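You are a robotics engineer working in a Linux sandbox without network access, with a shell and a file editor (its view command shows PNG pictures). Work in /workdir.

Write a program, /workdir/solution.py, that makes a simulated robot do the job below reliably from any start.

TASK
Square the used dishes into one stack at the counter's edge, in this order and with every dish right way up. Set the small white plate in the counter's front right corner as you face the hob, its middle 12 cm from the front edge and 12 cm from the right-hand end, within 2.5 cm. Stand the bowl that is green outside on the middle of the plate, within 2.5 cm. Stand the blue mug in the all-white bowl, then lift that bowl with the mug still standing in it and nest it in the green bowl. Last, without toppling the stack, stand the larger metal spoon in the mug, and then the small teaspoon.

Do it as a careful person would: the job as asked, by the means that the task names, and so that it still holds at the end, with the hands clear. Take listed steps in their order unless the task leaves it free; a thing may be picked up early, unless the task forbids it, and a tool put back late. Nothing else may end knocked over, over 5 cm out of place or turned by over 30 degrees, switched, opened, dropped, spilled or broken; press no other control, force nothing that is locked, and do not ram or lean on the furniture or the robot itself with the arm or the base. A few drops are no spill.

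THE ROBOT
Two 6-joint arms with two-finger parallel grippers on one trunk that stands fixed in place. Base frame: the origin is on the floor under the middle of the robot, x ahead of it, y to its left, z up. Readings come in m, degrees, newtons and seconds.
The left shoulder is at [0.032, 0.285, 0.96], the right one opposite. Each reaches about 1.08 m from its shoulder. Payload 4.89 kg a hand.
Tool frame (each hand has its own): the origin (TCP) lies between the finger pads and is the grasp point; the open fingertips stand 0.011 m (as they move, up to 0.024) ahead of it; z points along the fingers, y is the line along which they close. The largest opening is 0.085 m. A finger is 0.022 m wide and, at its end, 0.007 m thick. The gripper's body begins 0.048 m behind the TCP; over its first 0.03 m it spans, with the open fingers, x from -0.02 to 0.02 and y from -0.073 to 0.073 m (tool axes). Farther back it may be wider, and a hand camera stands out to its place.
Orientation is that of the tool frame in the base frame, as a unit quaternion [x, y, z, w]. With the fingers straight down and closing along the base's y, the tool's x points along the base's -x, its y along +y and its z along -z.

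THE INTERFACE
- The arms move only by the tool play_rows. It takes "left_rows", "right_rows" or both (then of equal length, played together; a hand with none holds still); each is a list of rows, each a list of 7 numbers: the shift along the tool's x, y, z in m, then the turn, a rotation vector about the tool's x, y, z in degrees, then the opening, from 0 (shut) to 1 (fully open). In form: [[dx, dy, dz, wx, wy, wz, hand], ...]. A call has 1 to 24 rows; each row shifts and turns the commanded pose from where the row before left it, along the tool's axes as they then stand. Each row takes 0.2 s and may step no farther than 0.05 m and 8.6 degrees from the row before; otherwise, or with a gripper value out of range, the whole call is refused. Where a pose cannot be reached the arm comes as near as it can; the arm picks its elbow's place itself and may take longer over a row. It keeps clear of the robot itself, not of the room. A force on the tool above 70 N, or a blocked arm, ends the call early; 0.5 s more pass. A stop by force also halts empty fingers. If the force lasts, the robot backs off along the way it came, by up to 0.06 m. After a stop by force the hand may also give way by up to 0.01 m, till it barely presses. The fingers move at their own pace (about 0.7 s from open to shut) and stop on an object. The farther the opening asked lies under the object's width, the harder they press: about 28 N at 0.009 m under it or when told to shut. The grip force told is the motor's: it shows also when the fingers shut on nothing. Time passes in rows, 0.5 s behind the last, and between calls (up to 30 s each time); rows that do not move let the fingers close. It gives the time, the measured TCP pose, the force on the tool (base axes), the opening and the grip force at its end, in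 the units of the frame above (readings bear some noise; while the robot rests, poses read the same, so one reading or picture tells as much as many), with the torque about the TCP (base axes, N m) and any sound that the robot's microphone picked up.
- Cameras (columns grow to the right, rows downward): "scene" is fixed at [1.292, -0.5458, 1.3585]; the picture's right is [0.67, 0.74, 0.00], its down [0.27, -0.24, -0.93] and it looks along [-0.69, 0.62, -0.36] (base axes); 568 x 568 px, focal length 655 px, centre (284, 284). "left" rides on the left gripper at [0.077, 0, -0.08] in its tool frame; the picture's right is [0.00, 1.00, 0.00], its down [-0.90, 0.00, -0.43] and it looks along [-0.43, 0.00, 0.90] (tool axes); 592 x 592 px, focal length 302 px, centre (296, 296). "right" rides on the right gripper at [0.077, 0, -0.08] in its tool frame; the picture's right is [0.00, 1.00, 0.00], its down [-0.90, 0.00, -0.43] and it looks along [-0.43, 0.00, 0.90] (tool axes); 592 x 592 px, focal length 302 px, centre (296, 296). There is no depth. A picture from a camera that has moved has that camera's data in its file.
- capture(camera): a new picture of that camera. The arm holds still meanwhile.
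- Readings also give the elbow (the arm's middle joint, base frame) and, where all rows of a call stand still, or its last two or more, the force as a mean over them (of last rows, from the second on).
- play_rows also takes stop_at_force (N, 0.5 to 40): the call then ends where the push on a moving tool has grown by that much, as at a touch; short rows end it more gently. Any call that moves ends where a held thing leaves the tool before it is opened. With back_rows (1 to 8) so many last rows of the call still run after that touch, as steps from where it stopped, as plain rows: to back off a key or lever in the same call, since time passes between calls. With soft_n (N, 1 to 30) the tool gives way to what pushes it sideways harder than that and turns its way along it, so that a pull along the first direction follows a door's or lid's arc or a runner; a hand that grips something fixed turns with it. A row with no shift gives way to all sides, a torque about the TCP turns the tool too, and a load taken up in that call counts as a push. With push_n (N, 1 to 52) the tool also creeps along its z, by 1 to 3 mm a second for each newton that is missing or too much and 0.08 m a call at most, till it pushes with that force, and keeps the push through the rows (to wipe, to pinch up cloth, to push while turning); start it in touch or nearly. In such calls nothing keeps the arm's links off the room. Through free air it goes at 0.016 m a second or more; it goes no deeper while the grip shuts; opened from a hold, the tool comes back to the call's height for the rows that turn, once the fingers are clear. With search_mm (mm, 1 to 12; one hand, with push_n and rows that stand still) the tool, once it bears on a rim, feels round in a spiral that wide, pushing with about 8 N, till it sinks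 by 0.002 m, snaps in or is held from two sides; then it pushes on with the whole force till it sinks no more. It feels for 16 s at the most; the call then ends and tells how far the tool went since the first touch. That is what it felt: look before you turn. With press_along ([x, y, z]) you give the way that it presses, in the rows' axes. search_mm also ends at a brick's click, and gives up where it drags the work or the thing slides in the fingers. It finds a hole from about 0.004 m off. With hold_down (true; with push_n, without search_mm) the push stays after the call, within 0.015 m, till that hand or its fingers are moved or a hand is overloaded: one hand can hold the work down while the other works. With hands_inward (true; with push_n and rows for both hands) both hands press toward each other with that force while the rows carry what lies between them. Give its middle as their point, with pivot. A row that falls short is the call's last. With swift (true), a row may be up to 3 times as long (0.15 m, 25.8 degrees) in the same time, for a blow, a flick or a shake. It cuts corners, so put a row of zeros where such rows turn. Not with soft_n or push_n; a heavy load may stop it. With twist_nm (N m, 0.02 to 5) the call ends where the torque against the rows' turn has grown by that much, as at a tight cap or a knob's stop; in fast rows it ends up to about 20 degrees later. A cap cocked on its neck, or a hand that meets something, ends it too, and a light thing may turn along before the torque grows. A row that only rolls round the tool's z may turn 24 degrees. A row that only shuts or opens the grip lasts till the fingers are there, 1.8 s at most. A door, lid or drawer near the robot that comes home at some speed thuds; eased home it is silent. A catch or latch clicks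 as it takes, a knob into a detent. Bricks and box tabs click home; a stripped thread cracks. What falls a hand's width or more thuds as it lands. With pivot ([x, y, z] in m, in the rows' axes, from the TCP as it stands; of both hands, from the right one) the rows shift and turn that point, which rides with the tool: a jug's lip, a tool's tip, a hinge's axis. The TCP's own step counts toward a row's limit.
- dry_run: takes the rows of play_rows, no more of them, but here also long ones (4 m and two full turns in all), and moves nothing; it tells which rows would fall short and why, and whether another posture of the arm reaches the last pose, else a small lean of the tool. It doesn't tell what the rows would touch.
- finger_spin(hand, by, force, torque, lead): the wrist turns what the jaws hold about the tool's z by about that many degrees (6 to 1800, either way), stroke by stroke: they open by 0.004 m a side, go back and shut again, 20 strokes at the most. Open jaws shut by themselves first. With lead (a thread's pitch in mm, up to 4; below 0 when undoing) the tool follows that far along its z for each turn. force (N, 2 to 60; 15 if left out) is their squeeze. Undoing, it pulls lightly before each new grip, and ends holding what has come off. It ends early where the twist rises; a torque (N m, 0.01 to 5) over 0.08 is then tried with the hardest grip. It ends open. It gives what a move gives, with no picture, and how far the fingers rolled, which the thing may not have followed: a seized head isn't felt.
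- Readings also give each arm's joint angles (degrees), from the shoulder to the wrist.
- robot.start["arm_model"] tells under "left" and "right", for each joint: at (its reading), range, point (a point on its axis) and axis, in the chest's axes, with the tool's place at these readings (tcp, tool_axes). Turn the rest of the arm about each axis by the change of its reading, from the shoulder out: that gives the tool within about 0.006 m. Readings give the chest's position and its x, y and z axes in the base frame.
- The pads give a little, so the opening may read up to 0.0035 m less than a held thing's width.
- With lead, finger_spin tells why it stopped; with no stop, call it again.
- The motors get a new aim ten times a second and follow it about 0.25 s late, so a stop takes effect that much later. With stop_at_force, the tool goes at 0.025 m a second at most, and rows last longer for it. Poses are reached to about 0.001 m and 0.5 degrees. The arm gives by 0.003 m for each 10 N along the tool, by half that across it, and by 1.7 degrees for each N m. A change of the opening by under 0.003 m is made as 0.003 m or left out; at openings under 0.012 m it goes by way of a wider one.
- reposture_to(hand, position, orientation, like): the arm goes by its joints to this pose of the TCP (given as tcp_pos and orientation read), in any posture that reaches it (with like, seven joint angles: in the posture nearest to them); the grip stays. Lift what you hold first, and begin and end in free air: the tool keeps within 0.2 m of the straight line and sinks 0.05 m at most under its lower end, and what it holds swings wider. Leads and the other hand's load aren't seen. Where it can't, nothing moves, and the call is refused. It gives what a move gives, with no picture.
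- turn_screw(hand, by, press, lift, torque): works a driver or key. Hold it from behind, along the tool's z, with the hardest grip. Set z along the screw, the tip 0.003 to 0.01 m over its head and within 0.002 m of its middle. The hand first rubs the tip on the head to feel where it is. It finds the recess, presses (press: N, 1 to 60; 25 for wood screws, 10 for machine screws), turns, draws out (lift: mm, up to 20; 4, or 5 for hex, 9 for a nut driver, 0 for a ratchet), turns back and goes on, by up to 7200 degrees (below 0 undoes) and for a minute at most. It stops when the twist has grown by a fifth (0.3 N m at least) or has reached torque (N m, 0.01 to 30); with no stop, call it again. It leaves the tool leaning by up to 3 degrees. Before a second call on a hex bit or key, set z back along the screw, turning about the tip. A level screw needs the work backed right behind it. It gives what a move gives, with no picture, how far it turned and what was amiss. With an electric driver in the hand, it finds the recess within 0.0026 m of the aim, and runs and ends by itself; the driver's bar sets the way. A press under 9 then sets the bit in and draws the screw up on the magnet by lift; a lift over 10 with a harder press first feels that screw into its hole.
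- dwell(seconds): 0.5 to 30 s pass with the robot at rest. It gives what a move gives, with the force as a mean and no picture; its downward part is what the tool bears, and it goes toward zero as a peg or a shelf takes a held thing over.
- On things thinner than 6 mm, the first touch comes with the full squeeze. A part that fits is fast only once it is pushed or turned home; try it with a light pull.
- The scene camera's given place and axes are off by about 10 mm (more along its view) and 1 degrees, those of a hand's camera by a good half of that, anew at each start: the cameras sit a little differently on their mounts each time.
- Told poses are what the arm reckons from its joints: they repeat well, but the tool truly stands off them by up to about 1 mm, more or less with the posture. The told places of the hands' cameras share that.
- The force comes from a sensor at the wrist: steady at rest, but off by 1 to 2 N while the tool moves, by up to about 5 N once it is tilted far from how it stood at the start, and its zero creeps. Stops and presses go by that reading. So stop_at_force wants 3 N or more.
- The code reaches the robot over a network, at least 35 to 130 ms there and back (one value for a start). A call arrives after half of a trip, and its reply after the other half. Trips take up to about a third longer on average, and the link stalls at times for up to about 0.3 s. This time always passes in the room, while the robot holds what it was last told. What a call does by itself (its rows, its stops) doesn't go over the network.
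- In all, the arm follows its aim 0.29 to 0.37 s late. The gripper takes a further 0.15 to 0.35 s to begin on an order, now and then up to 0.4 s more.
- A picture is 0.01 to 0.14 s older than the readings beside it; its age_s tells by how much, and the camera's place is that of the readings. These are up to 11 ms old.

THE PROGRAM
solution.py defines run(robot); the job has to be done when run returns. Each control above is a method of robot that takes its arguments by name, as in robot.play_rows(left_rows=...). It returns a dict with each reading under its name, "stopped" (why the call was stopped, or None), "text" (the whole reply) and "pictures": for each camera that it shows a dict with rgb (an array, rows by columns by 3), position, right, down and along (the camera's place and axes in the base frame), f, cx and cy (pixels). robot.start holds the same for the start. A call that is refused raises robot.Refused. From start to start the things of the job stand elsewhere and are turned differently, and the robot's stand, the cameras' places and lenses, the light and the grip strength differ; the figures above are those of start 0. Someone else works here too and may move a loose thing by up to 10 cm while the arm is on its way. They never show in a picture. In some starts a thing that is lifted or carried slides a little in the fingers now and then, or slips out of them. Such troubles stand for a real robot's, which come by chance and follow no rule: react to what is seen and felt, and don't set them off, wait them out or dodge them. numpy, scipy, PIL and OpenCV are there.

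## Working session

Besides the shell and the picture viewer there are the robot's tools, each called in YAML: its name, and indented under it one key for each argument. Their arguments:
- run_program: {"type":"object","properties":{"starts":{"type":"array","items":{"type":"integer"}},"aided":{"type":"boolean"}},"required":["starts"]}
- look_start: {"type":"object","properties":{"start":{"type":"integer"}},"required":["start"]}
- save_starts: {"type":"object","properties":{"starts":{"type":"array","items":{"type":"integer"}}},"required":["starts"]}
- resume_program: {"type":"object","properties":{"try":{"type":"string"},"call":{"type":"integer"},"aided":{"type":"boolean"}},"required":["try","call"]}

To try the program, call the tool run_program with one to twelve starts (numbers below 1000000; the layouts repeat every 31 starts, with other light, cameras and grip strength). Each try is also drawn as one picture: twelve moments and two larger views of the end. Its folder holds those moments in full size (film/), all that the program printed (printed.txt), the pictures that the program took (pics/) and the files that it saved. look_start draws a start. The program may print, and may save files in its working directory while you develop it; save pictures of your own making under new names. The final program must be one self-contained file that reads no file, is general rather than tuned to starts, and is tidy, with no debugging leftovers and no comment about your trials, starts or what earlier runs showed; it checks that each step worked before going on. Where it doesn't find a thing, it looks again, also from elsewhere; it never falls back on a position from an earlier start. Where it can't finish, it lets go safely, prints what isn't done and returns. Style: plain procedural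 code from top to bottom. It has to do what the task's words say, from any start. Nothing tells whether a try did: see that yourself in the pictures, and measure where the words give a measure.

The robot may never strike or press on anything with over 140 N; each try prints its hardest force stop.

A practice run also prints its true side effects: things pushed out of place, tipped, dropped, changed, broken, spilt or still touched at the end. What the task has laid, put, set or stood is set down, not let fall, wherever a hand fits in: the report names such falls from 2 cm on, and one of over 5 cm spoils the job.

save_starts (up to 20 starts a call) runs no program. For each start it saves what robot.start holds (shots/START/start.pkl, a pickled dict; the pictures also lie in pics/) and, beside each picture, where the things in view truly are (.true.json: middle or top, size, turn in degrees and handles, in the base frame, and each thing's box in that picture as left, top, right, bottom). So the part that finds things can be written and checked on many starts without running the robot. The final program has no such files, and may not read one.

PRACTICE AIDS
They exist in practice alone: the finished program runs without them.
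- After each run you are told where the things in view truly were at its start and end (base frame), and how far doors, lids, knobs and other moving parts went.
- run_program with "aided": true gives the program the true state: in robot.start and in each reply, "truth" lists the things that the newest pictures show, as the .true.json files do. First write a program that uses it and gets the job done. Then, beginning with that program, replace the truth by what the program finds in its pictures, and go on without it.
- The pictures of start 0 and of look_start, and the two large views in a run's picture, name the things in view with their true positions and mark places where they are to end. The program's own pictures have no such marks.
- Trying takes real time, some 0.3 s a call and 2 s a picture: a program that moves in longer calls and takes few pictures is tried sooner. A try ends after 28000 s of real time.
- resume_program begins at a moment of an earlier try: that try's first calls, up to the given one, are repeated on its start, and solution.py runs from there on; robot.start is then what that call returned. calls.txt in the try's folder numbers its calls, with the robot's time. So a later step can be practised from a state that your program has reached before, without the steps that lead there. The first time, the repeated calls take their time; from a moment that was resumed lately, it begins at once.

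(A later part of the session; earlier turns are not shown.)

```bash
cd /workdir && ls && sed -n 35,70p dev/kin.py && wc -l src/*.py && cat dev/mk.sh
```

```text
dev
pics
runs
shots
solution.py
src
start0
v
        ex=rng.choice([.35,.4,.45]); ey=rng.choice([-.35,-.4,-.45])
        P={PLATE:np.array([U(ex+.09,ex+.17),U(-.17,0)]),GREEN:np.array([U(ex+.27,ex+.32),U(.09,.27)]),WHITE:np.array([U(ex+.06,ex+.18),U(.11,.35)]),
           MUG:np.array([U(ex+.27,ex+.52),U(ey+.05,-.19)]),SPOON:np.array([U(ex+.05,ex+.23),U(.45,.67)]),TEASPOON:np.array([U(ex+.02,ex+.27),U(.28,.53)])}
        for _ in range(HARD):
            n=rng.choice(list(P)); P[n]=P[n]+U(.05,.1)*heading(U(0,360))[:2]
        Rr={**RADIUS,SPOON:0.07,TEASPOON:0.05}
        if all(norm(P[a]-P[b])>Rr[a]+Rr[b]+0.015 for a,b in itertools.combinations(P,2)) and all(P[n][0]>ex+0.03 and P[n][1]>ey+0.04 for n in P) and norm(P[MUG]-[ex+.12,ey+.12])>0.16: break
    G.corner=np.array([ex,ey,.91]); G.rim={n:np.r_[P[n],.91+HEIGHT[n]] for n in RADIUS}; G.handle=U(0,360)
    G.sp={n:(np.r_[P[n],.91],U(-180,180)) for n in LENGTH}
def survey(w):
    G.w=w; w.top=.91; w.corner=G.corner; w.inward=X; w.along=Y; w.handle=G.handle
    for n in RADIUS: w.rim[n]=SimpleNamespace(middle=G.rim[n].copy(),axis=UP)
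    w.unsure.clear(); return True
def look(w,hand): return SimpleNamespace(hand=hand,pose=tcp(w,hand))
def spot_dish(w,views,name,*a,**k):
    w.rim[name]=SimpleNamespace(middle=G.rim[name].copy(),axis=UP); w.unsure.discard(name); return True
def gauge_load(w,v): follow_load(w)
def gauge_spoon(w,v): pass
_lg=let_go
def let_go(w,*a):
    names=w.load.skip; _lg(w,*a)
    for n in names: G.rim[n]=w.rim[n].middle.copy()
def _fit(name):
    m,y=G.sp[name]; return SimpleNamespace(end=m-LENGTH[name]/2*heading(y),yaw=y,score=0.7)
def spot_spoon(views,name,middle,span):
    f=_fit(name)
    if np.abs(G.sp[name][0]-middle)[:2].max()>span*0.8: f.score=0.2
    return f
def fit_spoon(views,name,*a): return _fit(name)
def is_spoon(w,views,name,fit,least): return fit.score>least
def spoon_handles(view,m): return list(G.w.standing.values())
_is=insert_spoon
def insert_spoon(w,yaw):
    # a spoon may slip out on the way
    if G.rng.random()<0.3:
        pos,rot=upright_pose(w,yaw); way=route(w,w.busy,*tcp(w,w.busy),pos+0.113*UP,rot)
   66 src/a_head.py
  276 src/b_vision.py
   91 src/c_spoons.py
  329 src/d_motion.py
  405 src/e_dishes.py
  349 src/f_stand.py
 1516 total
#!/bin/sh
cd /workdir
if [ "$1" = final ]; then cat src/*.py > solution.py; else cat src/*.py dev/wrap.py > solution.py; fi
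python3 -c "import ast;ast.parse(open('solution.py').read())"; wc -l solution.py; date
```

```bash
cd /workdir && cat src/a_head.py src/b_vision.py
```

```text
"""Stack a plate, two bowls, a mug and two spoons in the front right corner of the counter.

Lengths are in metres, angles in degrees and places in the base frame. A dish is known by
the middle of its rim, a spoon by the end of its handle and the heading of its head.
"""
import itertools
from types import SimpleNamespace

import cv2
import numpy as np
from scipy.optimize import least_squares
from scipy.spatial.transform import Rotation, Slerp

X, Y, UP = np.eye(3)
FLAT = X + Y
HANDS = ('left', 'right')

PLATE, GREEN, WHITE, MUG = 'plate', 'green bowl', 'white bowl', 'mug'
SPOON, TEASPOON = 'large spoon', 'teaspoon'
RADIUS = {PLATE: 0.1, GREEN: 0.0743, WHITE: 0.075, MUG: 0.0387}
HEIGHT = {PLATE: 0.02, GREEN: 0.068, WHITE: 0.068, MUG: 0.095}
BOWL_TAPER, BOWL_CURVE, WALL = 0.12, 5.5, 0.005
LENGTH = {SPOON: 0.189, TEASPOON: 0.14}
# A lying spoon from the end of its handle: place, half width and height, in thousandths of its length.
SPOON_SHAPE = np.array([
    [0, 0, 10], [10, 23, 11], [42, 35, 15], [210, 34, 36], [320, 29, 52], [420, 24, 70], [530, 20, 83],
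    [645, 19, 88], [677, 25, 82], [698, 53, 76], [720, 72, 74], [741, 86, 72], [783, 100, 70],
    [831, 105, 68], [889, 97, 66], [931, 83, 65], [974, 58, 64], [995, 30, 63], [1000, 0, 63]]) / 1000


# ---------------------------------------------------------------- geometry

def norm(vectors):
    return np.linalg.norm(vectors, axis=-1)


def dot(a, b):
    return np.sum(a * b, -1)


def unit(vectors):
    return vectors / (norm(vectors)[..., None] + 1e-12)


def turn(axis, angle):
    return Rotation.from_rotvec(np.radians(angle) * unit(np.asarray(axis, float))).as_matrix()


def heading(angle):
    angle = np.radians(angle)
    return np.stack([np.cos(angle), np.sin(angle), 0 * angle], -1)


def bearing(vector):
    return np.degrees(np.arctan2(vector[..., 1], vector[..., 0]))


def wrap(angle):
    return (angle + 180) % 360 - 180


def tool(yaw, pitch=0, roll=0):
    """Tool axes: fingers down, then swung up by pitch towards the heading yaw."""
    return turn(UP, yaw) @ turn(Y, 180 - pitch) @ turn(UP, roll)


# ---------------------------------------------------------------- cameras

def make_view(hand, picture, opening):
    """A picture with the part that the fingers leave free and its log brightness."""
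    rgb = picture['rgb'].astype(np.float32)
    smooth = cv2.GaussianBlur(rgb, (0, 0), 0.8)
    row, column = np.mgrid[:rgb.shape[0], :rgb.shape[1]]
    down = (row - picture['cy']) / picture['f']
    aside = np.abs(column - picture['cx']) / picture['f']
    between = (aside < 4.2 * opening - 0.03) & (down < 0.75)
    beside = (aside > 5.5 * opening + 0.2) & (down < 0.35)
    told = np.column_stack([picture['right'], picture['down'], picture['along']])
    return SimpleNamespace(
        hand=hand, rgb=smooth, free=((down < 0.08) | between | beside).astype(np.float32),
        white=np.log(smooth.min(2) + 12), grey=np.log(smooth.mean(2) + 12),
        told=(np.array(picture['position']), told), eye=np.array(picture['position']), axes=told,
        f=picture['f'], centre=np.array([picture['cx'], picture['cy']]) - 0.5)


def remount(view, mount):
    """Correct a view by how its camera sits: a shift and a rotation vector in camera axes."""
    eye, axes = view.told
    view.eye = eye + axes @ mount[:3]
    view.axes = axes @ Rotation.from_rotvec(mount[3:]).as_matrix()


def project(view, points):
    local = (points - view.eye) @ view.axes
    depth = local[..., 2:]
    return np.where(depth > 0.02, view.centre + view.f * local[..., :2] / np.maximum(depth, 0.02), -99)


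def on_level(view, pixels, height):
    """The points at that height which these pixels show."""
    rays = np.column_stack([(pixels - view.centre) / view.f, np.ones(len(pixels))]) @ view.axes.T
    return view.eye + rays * (height - view.eye[2]) / rays[:, 2:]


def sample(image, pixels):
    """The image's values at an array of pixels (at least 2-D), zero outside it."""
    grid = pixels.reshape(len(pixels), -1, 2).astype(np.float32)
    values = cv2.remap(image, grid, None, cv2.INTER_LINEAR)
    return values.reshape(pixels.shape[:-1] + image.shape[2:])


def seen(view, pixels):
    return sample(view.free, pixels) > 0.99


def level_grid(middle, span, height, step):
    """A square grid of points at one height: rows run along x, columns along y."""
    offsets = np.arange(-span, span + step / 2, step)
    return np.array([middle[0], middle[1], height]) + offsets[:, None, None] * X + offsets[None, :, None] * Y


def matched_pixels(views):
    """Pixels that show the same speck in two views, for all pairs of views."""
    sift = cv2.SIFT_create(nfeatures=2500, contrastThreshold=0.012)
    found = []
    for view in views:
        image = (16 * np.sqrt(view.rgb.mean(2))).clip(0, 255).astype(np.uint8)
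        points, codes = sift.detectAndCompute(image, view.free.astype(np.uint8))
        found.append((np.array([point.pt for point in points]) - 0.25, codes))
    pairs = []
    for i, j in itertools.combinations(range(len(views)), 2):
        if min(len(found[i][0]), len(found[j][0])) < 20 or norm(views[i].eye - views[j].eye) > 0.5:
            continue
        best = cv2.BFMatcher().knnMatch(found[i][1], found[j][1], k=2)
        kept = np.array([(a.queryIdx, a.trainIdx) for a, b in best if a.distance < 0.8 * b.distance])
        if len(kept) >= 12:
            pairs.append((views[i], views[j], found[i][0][kept[:, 0]], found[j][0][kept[:, 1]]))
    return pairs


def calibrate(views):
    """The counter's height and the mounts of both hand cameras, from the grain of the counter."""
    def gaps(pairs, height):
        return [(on_level(a, at_a, height) - on_level(b, at_b, height))[:, :2] for a, b, at_a, at_b in pairs]

    def misfit(guess):
        for view in views:
            remount(view, guess[1:7] if view.hand == 'left' else guess[7:])
        return np.concatenate([np.concatenate(gaps(pairs, guess[0])).ravel() * 1000, guess[1:] * 30])

    matches = matched_pixels(views)
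    if not matches:
        return None
    lowest = min(view.eye[2] for view in views)
    levels = np.arange(lowest - 0.6, lowest - 0.1, 0.005)
    top = max(levels, key=lambda z: np.exp(-(norm(np.concatenate(gaps(matches, z))) / 0.012) ** 2).sum())
    guess = np.r_[top, np.zeros(12)]
    for limit in (0.03, 0.004, 0.0015):
        pairs = []
        for (a, b, at_a, at_b), gap in zip(matches, gaps(matches, guess[0])):
            good = (norm(gap) < limit) & (norm(on_level(a, at_a, guess[0]) - a.eye) < 0.65)
            if good.sum() >= 8:
                pairs.append((a, b, at_a[good], at_b[good]))
        support = [sum(len(at_a) for a, b, at_a, _ in pairs if a.hand == b.hand == hand) for hand in HANDS]
        if min(support) < 80:
            return None
        guess = least_squares(misfit, guess, loss='cauchy', f_scale=limit * 250, x_scale=0.01).x
        misfit(guess)
    return guess[0], {'left': guess[1:7], 'right': guess[7:]}


# ---------------------------------------------------------------- finding the corner and the dishes

def find_corner(views, top):
    """The counter's front right corner and the directions of its right-hand end and front edge."""
    step, side = 0.002, 130
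    square = level_grid([0, 0], 0.45, 0, step)
    best = (0, None)
    for skew in range(-6, 7):
        grid = square @ turn(UP, skew).T + [0.55, -0.35, top]
        total, count = np.zeros((2, 2) + grid.shape[:2])
        for view in views:
            pixels = project(view, grid)
            image = cv2.blur(sample(view.grey, pixels), (3, 3))
            valid = cv2.erode(seen(view, pixels).astype(np.uint8), np.ones((9, 9), np.uint8))
            for axis in (0, 1):
                drop = np.roll(image, 2, axis) - np.roll(image, -2, axis)
                total[axis] += np.clip(drop, -0.5, 0.5) * valid
                count[axis] += valid
        edge = total / (count + 1)
        front = cv2.blur(edge[0], (side, 1), anchor=(0, 0), borderType=cv2.BORDER_CONSTANT)
        end = cv2.blur(edge[1], (1, side), anchor=(0, 0), borderType=cv2.BORDER_CONSTANT)
        score = np.sqrt(front.clip(0) * end.clip(0))
        if score.max() > best[0]:
            best = (score.max(), (grid.reshape(-1, 3)[score.argmax()], heading(skew), heading(skew + 90)))
    return best[1] if best[0] > 0.1 else None


def rim_candidates(views, radius, height, middle, span):
    """The likeliest middles of a bright rim of this size, the best first."""
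    step = radius / 30
    grid = level_grid(middle, span + radius + 0.01, height, step)
    offsets = level_grid([0, 0], 34, 0, 1)[..., :2]
    band = np.exp(-0.5 * ((norm(offsets) - 30) / 0.9) ** 2).astype(np.float32)
    band /= band.sum()
    total, count = np.zeros((2,) + grid.shape[:2])
    for view in views:
        pixels = project(view, grid)
        valid = cv2.erode(seen(view, pixels).astype(np.float32), np.ones((5, 5), np.uint8))
        valid *= norm((grid - view.eye) * FLAT) < 1.7 * (view.eye[2] - height) + radius
        slope = np.stack(np.gradient(cv2.GaussianBlur(sample(view.white, pixels), (0, 0), 0.8)), -1)
        slope *= (valid / (norm(slope) + 0.05))[..., None]
        for axis in (0, 1):
            inward = (-band * unit(offsets)[..., axis]).astype(np.float32)
            total += cv2.filter2D(slope[..., axis], -1, inward, borderType=cv2.BORDER_CONSTANT)
        count += cv2.filter2D(valid, -1, band, borderType=cv2.BORDER_CONSTANT)
    score = total / (count + 0.5)
    peaks = (score == cv2.dilate(score, np.ones((21, 21)))) & (score > 0.12)
    peaks &= norm(grid[..., :2] - middle[:2]) < span
    return grid[peaks][np.argsort(-score[peaks])][:6]


def wall_radius(name, depth):
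    """A dish's outer radius at a depth below its rim."""
    return RADIUS[name] - (name in (GREEN, WHITE)) * (BOWL_TAPER * depth + BOWL_CURVE * depth ** 2)


def ring(name, depth=0.0, margin=0.0):
    """Points round a dish at a depth (one, or one for each point), from the middle of its rim."""
    depth = np.reshape(depth, (-1, 1))
    return (wall_radius(name, depth) + margin) * heading(np.arange(0, 360, 3)) - depth * UP


def placed(points, pose):
    """Points of a dish whose pose is the middle of its rim and a small tilt about x and y in radians."""
    return pose[:3] + Rotation.from_rotvec([pose[3], pose[4], 0]).apply(points)


def relative(point, pose):
    return Rotation.from_rotvec([-pose[3], -pose[4], 0]).apply(point - pose[:3])


def white_outline(view, name, pose):
    """Where the white of a dish ends as a camera sees it: at the rim, or on the white bowl's outer wall."""
    if name != WHITE:
        return ring(name)
    eye = relative(view.eye, pose)
    beyond = np.maximum(unit(ring(name)) @ eye - RADIUS[name] - BOWL_TAPER * eye[2], 0)
    return ring(name, np.clip(np.sqrt(eye[2] ** 2 + beyond / BOWL_CURVE) - eye[2], 0, 0.045))


def rim_edges(view, name, pose, reach):
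    """Where the picture darkens outwards within reach of the outline: its points, their pixels and normals."""
    outline = white_outline(view, name, pose)
    pixels = project(view, placed(outline, pose))
    along = unit(np.roll(pixels, -1, 0) - np.roll(pixels, 1, 0))
    normals = along[:, ::-1] * [1, -1]
    normals *= np.sign(np.sum(normals * (pixels - pixels.mean(0))))
    width = np.maximum(2.0, reach * view.f / norm(placed(outline, pose) - view.eye))
    offsets = np.linspace(-1, 1, 41) * width[:, None]
    line = pixels[:, None] + offsets[..., None] * normals[:, None]
    inner, outer = (sample(view.white, line + shift * normals[:, None]) for shift in (-0.8, 0.8))
    drop = np.exp(inner) - np.exp(outer)
    index, peak = np.arange(len(pixels)), drop.argmax(1)
    visible = seen(view, line[:, ::10]).all(1) & seen(view, line[:, -1:] + 2 * normals[:, None])[:, 0]
    good = visible & (peak > 0) & (peak < 40) & ((inner - outer)[index, peak] > 0.035)
    return outline[good], line[index, peak][good], normals[good], visible.sum()


def fit_rim(views, name, middle, loose, tilt, axis=UP, least=70, pinches=np.zeros((0, 3))):
    """Fit a dish's rim to the pictures. Its height may give by about loose and its tilt by tilt degrees.

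    The wall of a held dish is kept in the pinches of the fingers.
    Returns its middle, its axis and the share of its outline in view (of least points in 120, if fewer
    are in view) that the pictures bear out.
    """
    start = np.r_[middle, np.cross(UP, axis)[:2]]
    stiffness = 2 / np.array([1, 1, loose, np.radians(tilt), np.radians(tilt)])

    def misfit(pose):
        return np.concatenate([dot(project(view, placed(points, pose)) - pixels, normals)
                               for view, (points, pixels, normals, _) in zip(views, edges) if len(points)])

    def off_wall(pose):
        points = relative(pinches, pose)
        return norm(points[:, :2]) - wall_radius(name, -points[:, 2]) + WALL / 2

    def cost(pose, scale):
        off = misfit(pose) / scale
        return np.r_[np.sign(off) * np.sqrt(np.log1p(off ** 2)), (pose - start) * stiffness, off_wall(pose) * 2000]

    pose = start
    for reach, scale in ((0.008, 4.0), (0.004, 2.0), (0.002, 1.0)):
        edges = [rim_edges(view, name, pose, reach) for view in views]
        if sum(len(edge[0]) for edge in edges) < 20:
            return SimpleNamespace(middle=np.array(middle), axis=UP, support=0.0)
        pose = least_squares(cost, pose, args=(scale,), x_scale=[1, 1, 1, 10, 10], max_nfev=20).x
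    support = np.sum(np.abs(misfit(pose)) < 1.2) / max(least, sum(edge[3] for edge in edges))
    return SimpleNamespace(middle=pose[:3], axis=placed(UP, pose) - pose[:3], support=support)


def is_blue(rgb):
    return (rgb[..., 2] > 1.45 * rgb[..., 0] + 4) & (rgb[..., 2] > 1.3 * rgb[..., 1] + 3)


def is_green(rgb):
    return (rgb[..., 1] > 1.45 * rgb[..., 0] + 4) & (rgb[..., 1] > 1.3 * rgb[..., 2] + 4)


def wall_share(views, name, middle, coloured):
    """The share of a dish's outer wall that has this colour, or None if no view shows the wall."""
    points = middle + ring(name, 0.014)
    normals = unit(np.cross(np.cross(UP, ring(name)), ring(name, 0.012) - ring(name, 0.016)))
    colours = []
    for view in views:
        facing = dot(unit(view.eye - points), normals) > 0.22
        pixels = project(view, points)[:, None]
        colours.extend(coloured(sample(view.rgb, pixels))[facing & seen(view, pixels)[:, 0], 0])
    return np.mean(colours) if len(colours) >= 8 else None


def handle_bearing(views, middle, expected):
    """The heading of the mug's handle: where it is seen, or else where the mug hides it."""
    angles = np.arange(0, 360, 4)
    bow = [(0.050, 0.019), (0.058, 0.019), (0.066, 0.024), (0.071, 0.035), (0.069, 0.05), (0.06, 0.065)]
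    points = np.stack([middle + out * heading(angles) - below * UP for out, below in bow], 1)
    rim = middle + ring(MUG, margin=0.003)
    votes, count = np.zeros((2, len(angles)))
    for view in views:
        body = project(view, np.vstack([rim, rim - HEIGHT[MUG] * UP]))
        if body.min() == -99:
            continue
        clear = view.free.copy()
        cv2.fillConvexPoly(clear, cv2.convexHull(body.astype(np.int32)), 0)
        pixels = project(view, points)
        valid = sample(clear, pixels) > 0.99
        votes += (is_blue(sample(view.rgb, pixels)) & valid).sum(1)
        count += valid.sum(1)
    score = (votes + 0.6 + 0.1 * np.cos(np.radians(angles - expected))) / (count + 2)
    return angles[sum(np.roll(score, shift) for shift in (-1, 0, 1)).argmax()]
```

```bash
cd /workdir && cat src/c_spoons.py src/d_motion.py
```

```text
# ---------------------------------------------------------------- finding the spoons

def spoon_outline(name):
    """Points round a spoon (x towards its head, z up), their outward normals, and the part of each.

    Parts 0 and 1 are the two sides of the handle, 2 and 3 those of the head.
    """
    loop = np.vstack([SPOON_SHAPE, SPOON_SHAPE[-2::-1] * [1, -1, 1]]) * LENGTH[name]
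    run = np.r_[0, np.cumsum(norm(np.diff(loop, axis=0)))]
    points, before, after = (
        np.column_stack([np.interp((np.arange(80) + shift) * run[-1] / 80, run, part) for part in loop.T])
        for shift in (0.5, 0.2, 0.8))
    parts = 2 * (points[:, 0] > 0.68 * LENGTH[name]) + (points[:, 1] < 0)
    return points, unit(np.cross(UP, after - before)), parts


def outline_contrast(view, points, normals):
    """How sharply the picture changes across an outline (0 to 1), best if darker outside, and where it shows."""
    gap = normals * norm(points - view.eye)[..., None] * 1.3 / view.f
    pixels = [project(view, points + shift * gap) for shift in (-1, 1, 3)]
    inner, outer, beyond = (sample(view.grey, at) for at in pixels)
    drop = np.maximum(inner - outer, 0.6 * (outer - inner))
    valid = seen(view, pixels[2])
    return drop / (drop + np.abs(outer - beyond) + 0.12) * valid, valid


def fit_spoon(view, name, end, yaw, reach=0.006):
    """Fit a lying spoon to a picture: the end of its handle, its heading and how well it fits."""
    points, normals, parts = spoon_outline(name)
    member = (parts[:, None] == np.arange(4)).astype(float)
    half = LENGTH[name] / 2
    middle = end + half * heading(yaw)
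    steps = np.array(list(itertools.product(np.linspace(-1, 1, 9), repeat=3)))
    for size in (reach, reach / 3, reach / 9):
        yaws = yaw + np.degrees(steps[:, 2] * size / half)
        middles = middle + steps * FLAT * size
        axes = np.stack([heading(yaws), heading(yaws + 90), np.tile(UP, (len(yaws), 1))], 1)
        outline = middles[:, None] + (points - half * X) @ axes
        total, count = outline_contrast(view, outline, normals @ axes)
        score = (total @ member / np.maximum(count @ member, 0.8 * member.sum(0))).prod(1) ** 0.25
        middle, yaw = middles[score.argmax()], yaws[score.argmax()]
    return SimpleNamespace(end=middle - half * heading(yaw), yaw=wrap(yaw), score=score.max())


def spot_spoon(view, name, middle, span):
    """The best fit of a spoon that lies on the counter within span of a place on it."""
    step, pad, levels = 0.002, 52, np.array([0.004, 0.009, 0.014])
    fields = []
    for level in levels:
        grid = level_grid(middle, span + pad * step, middle[2] + level, step)
        pixels = project(view, grid)
        valid = cv2.erode(seen(view, pixels).astype(np.float32), np.ones((5, 5), np.uint8))
        slope = np.array(np.gradient(cv2.GaussianBlur(sample(view.grey, pixels), (0, 0), 0.7)))
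        fields.append(valid * slope / (1.5 * np.hypot(*slope) + 0.12))
    points, normals, parts = spoon_outline(name)
    layers = np.abs(points[:, 2:] - levels).argmin(1)
    inner = grid[pad:-pad, pad:-pad]
    size, guesses = len(inner), []
    for yaw in range(0, 360, 3):
        cells = np.rint((points - LENGTH[name] / 2 * X) @ turn(UP, yaw).T / step).astype(int) + pad
        sums = np.zeros((4, size, size), np.float32)
        for (i, j, _), (nx, ny, _), layer, part in zip(cells, (normals @ turn(UP, yaw).T).tolist(), layers, parts):
            slope = fields[layer][:, i:i + size, j:j + size]
            sums[part] -= nx * slope[0] + ny * slope[1]
        score = (sums.clip(0) + 1).prod(0)
        guesses.append((score.max(), yaw, inner.reshape(-1, 3)[score.argmax()] - levels[-1] * UP))
    fits = []
    while guesses and len(fits) < 8:
        _, yaw, at = max(guesses, key=lambda guess: guess[0])
        fits.append(fit_spoon(view, name, at - LENGTH[name] / 2 * heading(yaw), yaw))
        guesses = [guess for guess in guesses if abs(wrap(guess[1] - yaw)) > 10]
    return max(fits, key=lambda fit: fit.score)


def spoon_handles(view, mouth):
    """The headings of the spoons' handles in a picture from above the mug: straight edges across its rim."""
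    angle, skew, lean = np.array(list(itertools.product(range(360), range(-45, 46, 3), (35, 15)))).T
    shaft = np.tan(np.radians(lean))[:, None] * heading(angle + skew) + UP
    rise = np.linspace(-0.033, np.where(lean > 25, 0.02, 0.045), 30, axis=1)
    pixels = project(view, mouth + 0.032 * heading(angle)[:, None] + rise[..., None] * shaft[:, None])
    along = unit(pixels[:, -1:] - pixels[:, :1])
    slope = sample(np.dstack(np.gradient(view.grey)[::-1]), pixels)
    edge = np.abs(dot(slope, along[..., ::-1] * [1, -1])) - 2 * np.abs(dot(slope, along))
    score = (np.clip(edge / 0.03, 0, 1) * ~is_blue(sample(view.rgb, pixels))).mean(1)
    found = []
    while score.max() > 0.68:
        found.append(angle[score.argmax()])
        score[np.abs(wrap(angle - found[-1])) < 24] = 0
    return found


# ---------------------------------------------------------------- the arms and the room they need

SHOULDER = np.array([0.06, -0.42, 0.96])
JOINT_RANGE = np.array([[-170, 170], [-95, 112], [8, 160], [-20, 230], [12, 146], [-175, 175]])
CAMERA = np.array([0.077, 0, -0.08])
FINGERTIP, WRIST = 0.0237, 0.242
# The hand as balls in tool axes: x, y, z and radius. The first six are the fingers and knuckles.
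HAND_BALLS = np.array([
    [0, 0.012, 0.012, 0.011], [0, -0.012, 0.012, 0.011], [0, 0.024, -0.025, 0.016], [0, -0.024, -0.025, 0.016],
    [0, 0.048, -0.063, 0.02], [0, -0.048, -0.063, 0.02], [0, 0, -0.09, 0.04], [0, 0, -0.13, 0.045],
    [0, 0, -0.18, 0.045], [0.08, 0, -0.095, 0.03]])
ARM_RADII = np.array([0.055, 0.055, 0.055, 0.045, 0.045, 0.06, 0.07, 0.055, 0.07, 0.08])
# Room left for whatever else stands at the back: from this far behind the front edge, this high.
BACK_ROOM = np.array([[0, 0], [0.29, 0.032], [0.41, 0.085], [0.41, 0.19]])


class Trouble(Exception):
    """Something went wrong that a fresh try at the step may mend."""


def posture(hand, pos, rot):
    """Joint angles for tool poses (nan out of reach), and the middles of balls that cover hand and arm."""
    flip = np.array([1, -1 if hand == 'left' else 1, 1])
    palm = pos[..., None, :] + np.einsum('...ij,kj->...ki', rot, HAND_BALLS[:, :3])
    thumb, finger = rot[..., 0] * flip, rot[..., 2] * flip
    wrist = pos * flip - WRIST * finger - SHOULDER
    with np.errstate(invalid='ignore'):
        swivel = bearing(wrist) - np.degrees(np.arcsin(0.134 / norm(wrist * FLAT)))
        ahead, aside = heading(swivel), heading(swivel + 90)
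        dip = np.arctan2(-dot(finger, ahead), -finger[..., 2])
        out, high = dot(wrist, ahead) - 0.1 * np.cos(dip), wrist[..., 2] + 0.1 * np.sin(dip)
        bend = np.arccos((out ** 2 + high ** 2 - 0.425 ** 2 - 0.392 ** 2) / (2 * 0.425 * 0.392))
        sway = np.arccos(dot(finger, aside))
    lean = np.arctan2(out, high) - np.arctan2(0.392 * np.sin(bend), 0.425 + 0.392 * np.cos(bend))
    forward = np.cos(dip) * dot(thumb, ahead) - np.sin(dip) * thumb[..., 2]
    upward = np.sin(dip) * dot(thumb, ahead) + np.cos(dip) * thumb[..., 2]
    roll = np.arctan2(np.sin(sway) * dot(thumb, aside) + np.cos(sway) * upward, -forward)
    angles = np.degrees(np.stack([np.radians(swivel), lean, bend, lean + bend - dip, sway, roll], -1))
    elbow = 0.425 * (np.sin(lean)[..., None] * ahead + np.cos(lean)[..., None] * UP)
    cuff, offset = out[..., None] * ahead + high[..., None] * UP, 0.136 * aside
    links = [wrist, cuff + offset, cuff, (2 * cuff + elbow) / 3, (cuff + 2 * elbow) / 3, elbow,
             elbow + offset, elbow / 2 + offset, offset, 0 * offset]
    return angles, np.concatenate([palm, (np.stack(links, -2) + SHOULDER) * flip], -2)


def other(hand):
    return HANDS[hand == 'left']


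def rest_pose(hand):
    return np.array([0.36, 0.8 if hand == 'left' else -0.8, 1.2]), tool(0)


def other_pose(w, hand):
    """Where the other hand stands while this one works."""
    return tcp(w, other(hand)) if w.helper else rest_pose(other(hand))


def freedom(angles, balls, others):
    """How far postures are from the joints' ends in degrees, or -1 where the robot would touch itself."""
    radii = np.r_[HAND_BALLS[:, 3], ARM_RADII]
    apart = norm(balls[..., :15, None, :] - others[..., None, :, :]) - radii[:15, None] - radii
    apart[..., :10, :10] += 0.04
    folded = norm(balls[..., :10, None, :] - balls[..., None, 13:, :]) - radii[:10, None] - radii[13:]
    spare = np.minimum(angles - JOINT_RANGE[:, 0], JOINT_RANGE[:, 1] - angles).min(-1)
    return np.where((apart.min((-1, -2)) > 0.06) & (folded.min((-1, -2)) > 0.01), spare, -1)


def obstacles(w, skip):
    """What stands on the counter, as upright cylinders: x, y, the height of the top and the radius."""
    found = [[*rim.middle, RADIUS[name]] for name, rim in w.rim.items() if name not in skip]
    if MUG in w.rim and MUG not in skip:
        mouth = w.rim[MUG].middle
        found.append([*(mouth + 0.06 * heading(w.handle) - 0.012 * UP), 0.018])
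        found += [[*(mouth + 0.055 * heading(lean) + 0.07 * UP), 0.025]
                  for name, lean in w.standing.items() if name not in skip]
    return np.array(found).reshape(-1, 4)


def gaps(w, middles, radii, depths, skip):
    """The level and the upright gap from each part to each obstacle, the counter and its back first.

    A part reaches by its radius to the sides and by its depth downwards.
    """
    things = obstacles(w, skip)
    level = np.concatenate([BACK_ROOM[:, 0] - ((middles - w.corner) @ w.inward)[..., None],
                            norm(middles[..., None, :2] - things[:, :2]) - things[:, 3]], -1)
    upright = (middles[..., 2] - depths)[..., None] - np.r_[w.top + BACK_ROOM[:, 1], things[:, 2]]
    return level - radii[:, None], upright


def body_gaps(w, balls, skip):
    """The gaps of the hand, wrist and forearm. Only the arm is kept above the tallest pots."""
    radii = np.r_[HAND_BALLS[:, 3], ARM_RADII[:5]]
    level, upright = gaps(w, balls[..., :15, :], radii, radii, skip)
    upright[..., :8, 3] = upright[..., 9, 3] = 1
    return level, upright


def strain(w, hand, pos, rot, skip=()):
    """The cost of tool poses for being tight, awkward or stretched (inf if impossible), and their joint angles."""
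    angles, balls = posture(hand, pos, rot)
    spare = freedom(angles, balls, posture(other(hand), *other_pose(w, hand))[1])
    level, upright = body_gaps(w, balls, skip)
    upright[..., :6, :3] = upright[..., 6, 0] = 1
    room = np.maximum(level, upright).min((-1, -2))
    cost = np.clip(1 - spare / 30, 0, 1) ** 2 + np.clip(1 - room / 0.03, 0, None) ** 2
    cost += 3 * np.clip((47 - angles[..., 2]) / 36, 0, 1) ** 2
    return np.where((spare > 3) & (room > -0.012), cost, np.inf), angles


# ---------------------------------------------------------------- moving

def tcp(w, hand):
    return np.array(w.read[hand + '_tcp_pos']), Rotation.from_quat(w.read[hand + '_orientation']).as_matrix()


def working(w):
    return [hand for hand in (w.busy, w.helper) if hand]


def alongside(pos, rot, second):
    """The poses of a second hand that keeps its place and axes in those of the first."""
    return pos + rot @ second[0], rot @ second[1]


def sweep(start, begin, pos, rot, spin=0, bow=0, lever=0):
    """Poses from one to another, turning about the upright by spin more than needed.

    The point that lies lever behind the TCP goes straight, or bowed sideways.
    """
    quaternion = Rotation.from_matrix(rot @ begin.T).as_quat()
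    twist = wrap(np.degrees(2 * np.arctan2(quaternion[2], quaternion[3])))
    swing = Rotation.from_matrix(turn(UP, -twist) @ rot @ begin.T).as_rotvec()
    count = int(max(norm(pos - start) / 0.015, abs(twist + spin) / 4, np.degrees(norm(swing)) / 4)) + 2
    share = np.linspace(0, 1, count)[:, None]
    turns = Rotation.from_rotvec(np.radians(twist + spin) * share * UP) * Rotation.from_rotvec(share * swing)
    axes = turns.as_matrix() @ begin
    first, last = start - lever * begin[:, 2], pos - lever * rot[:, 2]
    pivots = first + share * (last - first) + bow * np.sin(np.pi * share) * np.cross(UP, last - first)
    return pivots + lever * axes[..., 2], axes


def route(w, hand, start, begin, pos, rot, second=None):
    """The lowest way from one pose to another that leaves room under the hand and its load, or None.

    A second hand that goes along is given by its place and axes in the first one's axes.
    """
    load = w.load
    margin, skip = (0.015, load.skip) if load else (0.03, ())
    best = (np.inf, None)
    for spin, bow, lever in itertools.product((0, 360, -360), (0, 0.12, -0.12, 0.25, -0.25), (0, WRIST)):
        places, axes = sweep(start, begin, pos, rot, spin, bow, lever)
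        level, upright = body_gaps(w, posture(hand, places, axes)[1], skip)
        lift = np.where(level < margin, margin - upright, 0).max((1, 2)).clip(0)
        cost = abs(spin) / 720 + abs(bow) / 20 + lever / 5
        if load:
            middles = places[:, None] + np.einsum('nij,kj->nki', axes, load.parts[:, :3])
            level, upright = gaps(w, middles, load.parts[:, 3], load.parts[:, 4], skip)
            upright[..., 3] = 1
            upright[..., 0] -= 0.015
            lift = np.maximum(lift, np.where(level < 0.012, margin - upright, 0).max((1, 2)))
            inside = np.minimum((middles - w.corner) @ w.inward, (middles - w.corner) @ w.along).mean(1)
            cost += np.clip(0.13 - inside, 0, None).mean()
        else:
            lift = np.maximum(lift, w.top + HEIGHT[MUG] + 0.045 - places[:, 2])
        index = np.arange(len(lift))
        places = places + (lift - 0.012 * np.abs(index - index[:, None])).max(1)[:, None] * UP
        places, axes = np.vstack([start, places, pos]), np.concatenate([[begin], axes, [rot]])
        angles, balls = posture(hand, places, axes)
        beside = posture(other(hand), *(alongside(places, axes, second) if second else other_pose(w, hand)))
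        spare = freedom(angles, balls, beside[1])
        if second:
            angles, spare = np.hstack([angles, beside[0]]), np.minimum(spare, freedom(*beside, balls))
        cost += places[:, 2].mean()
        if spare[3:].min() > 0 and np.abs(np.diff(angles, axis=0)).max() < 60 and cost < best[0]:
            best = (cost, (places, axes))
    return best[1]


def play(w, rows, **options):
    """Play each hand's rows as far as they reach; tell whether a touch ended them. Any other stop is trouble."""
    for first in range(0, max(map(len, rows.values())), 24):
        w.read = w.robot.play_rows(**{hand + '_rows': rows[hand][first:first + 24] for hand in rows}, **options)
        stopped = w.read['stopped'] or ''
        if w.load and all(w.read[hand + '_grip_width'] < 0.001 for hand in rows):
            name = w.load.name
            lose_load(w)
            raise Trouble(f'the {name} slipped out of the fingers')
        if 'as much as was asked' in stopped:
            return True
        if stopped:
            raise Trouble('an arm was stopped')
        if 'out of reach' in w.read['text']:
            break
    return False


def rows_through(places, axes, opening):
    turns = Rotation.from_matrix(axes)
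    return np.column_stack([turns[:-1].inv().apply(np.diff(places, axis=0)),
                            (turns[:-1].inv() * turns[1:]).as_rotvec(degrees=True),
                            np.full(len(places) - 1, opening)]).tolist()


def helper_trim(w):
    """The shift that brings the second hand on a load level again and eases its push against the first."""
    place = alongside(*tcp(w, w.busy), w.load.second)[0]
    apart = unit(place - tcp(w, w.busy)[0])
    push = np.subtract(w.read[w.helper + '_wrist_force'], w.read[w.busy + '_wrist_force']) @ apart / 2
    return (place - tcp(w, w.helper)[0]) * UP + 0.0003 * push * apart


def follow(w, hand, places, axes, step, touch=None):
    """Take the tool through poses by rows of up to step; tell whether a push of touch newtons ended it.

    A second hand on the load goes along.
    """
    turns = Rotation.from_matrix(axes)
    swings = np.degrees((turns[:-1].inv() * turns[1:]).magnitude())
    effort = np.maximum(norm(np.diff(places, axis=0)) / step, swings / min(7.5, 250 * step))
    effort = np.r_[0, np.cumsum(effort + 1e-6)]
    paces = np.ones(int(effort[-1]) + 1)
    if touch is None:
        paces = np.r_[0.3, 0.65, paces[1:], 0.65, 0.3]
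    marks = np.minimum(np.r_[0, np.cumsum(paces)] / paces.sum(), 1) * effort[-1]
    places = np.column_stack([np.interp(marks, effort, part) for part in places.T])
    axes = Slerp(effort, turns)(marks).as_matrix()
    rows = {hand: rows_through(places, axes, w.opening[hand])}
    if w.load and w.load.second:
        places, axes = alongside(places, axes, w.load.second)
        places += helper_trim(w) * np.linspace(0, 1, len(places))[:, None]
        rows[w.helper] = rows_through(places, axes, w.opening[w.helper])
    return play(w, rows, **({'stop_at_force': touch} if touch else {}))


def slide(w, hand, pos, rot=None, step=0.015, touch=None):
    """Move the tool straight to a pose; tell whether it was stopped by a touch."""
    start, begin = tcp(w, hand)
    return follow(w, hand, *sweep(start, begin, pos, begin if rot is None else rot), step, touch)


def untangle(w, hand, step):
    """Draw in a hand that is stretched out high up, and turn its fingers down over the middle of the counter."""
    start, side = tcp(w, hand)[0], rest_pose(hand)[0] * Y
    if start[2] > w.top + 0.2:
        slide(w, hand, start + 0.06 * unit((side / 2 - start) * FLAT), touch=5)
    midway = np.array([0.55, 0.3 if hand == 'left' else 0, w.top + 0.25])
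    way = route(w, hand, *tcp(w, hand), midway, tool(bearing(midway - side)))
    if way is not None:
        follow(w, hand, *way, step)


def travel(w, hand, pos, rot):
    """Bring a hand to a pose over whatever lies between. The other hand rests unless the two work together."""
    if not w.helper:
        if w.busy == other(hand):
            rest(w)
        w.busy = hand
    second = w.load and w.load.second
    step = 0.015 if second else 0.022 if w.load else 0.04
    way = route(w, hand, *tcp(w, hand), pos, rot, second)
    if way is None and not (w.load and w.load.name in RADIUS):
        untangle(w, hand, step)
        way = route(w, hand, *tcp(w, hand), pos, rot)
    if way is None:
        raise Trouble(f'the {hand} arm has no way to go')
    follow(w, hand, *way, step)
    if norm(tcp(w, hand)[0] - pos) > 0.015 or np.trace(tcp(w, hand)[1].T @ rot) < 2.98:
        raise Trouble(f'the {hand} arm fell short')


def rest_helper(w):
    if w.helper:
        travel(w, w.helper, *rest_pose(w.helper))
        w.helper = None


def rest(w):
    """Put the working hands aside."""
    rest_helper(w)
    if w.busy:
        travel(w, w.busy, *rest_pose(w.busy))
        w.busy = None


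def set_fingers(w, opening):
    """Open or shut the working hands."""
    w.opening.update(dict.fromkeys(working(w), opening))
    play(w, dict.fromkeys(working(w), [[0, 0, 0, 0, 0, 0, opening]] * 3))


def gripping(w):
    """Whether the working hands have shut on something thin."""
    return all(0.0015 < w.read[hand + '_grip_width'] < 0.016 for hand in working(w))


def back_off(w, distance=0.045):
    for hand in working(w):
        pos, rot = tcp(w, hand)
        slide(w, hand, pos - distance * rot[:, 2])


def look(w, hand):
    view = make_view(hand, w.robot.capture(camera=hand)['pictures'][hand], w.read[hand + '_grip_width'])
    remount(view, w.mounts[hand])
    return view


def look_at(w, place, distance, pitch, avoid=()):
    """A picture of a place, from a heading well away from those to avoid; also that heading."""
    sight = unit(np.array([-0.22, 0, 1]))
    options = list(itertools.product(range(-180, 180, 20), (0, 12, 24)))
    rot = np.array([tool(yaw, pitch + more) for yaw, more in options])
    pos = place - rot @ (distance * sight + CAMERA)
    penalty = [more / 10 + 3 * sum(abs(wrap(yaw - used)) < 50 for used in avoid) for yaw, more in options]
    choices = []
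    for hand in HANDS:
        cost, angles = strain(w, hand, pos, rot)
        turning = np.abs(angles - posture(hand, *tcp(w, hand))[0]).max(1)
        cost = np.nan_to_num(cost + penalty + turning / 180 + (hand != w.busy), nan=np.inf, posinf=np.inf)
        choices.append((cost.min(), hand, cost.argmin()))
    cost, hand, best = min(choices)
    if np.isinf(cost):
        return None, 0
    travel(w, hand, pos[best], rot[best])
    return look(w, hand), options[best][0]
```

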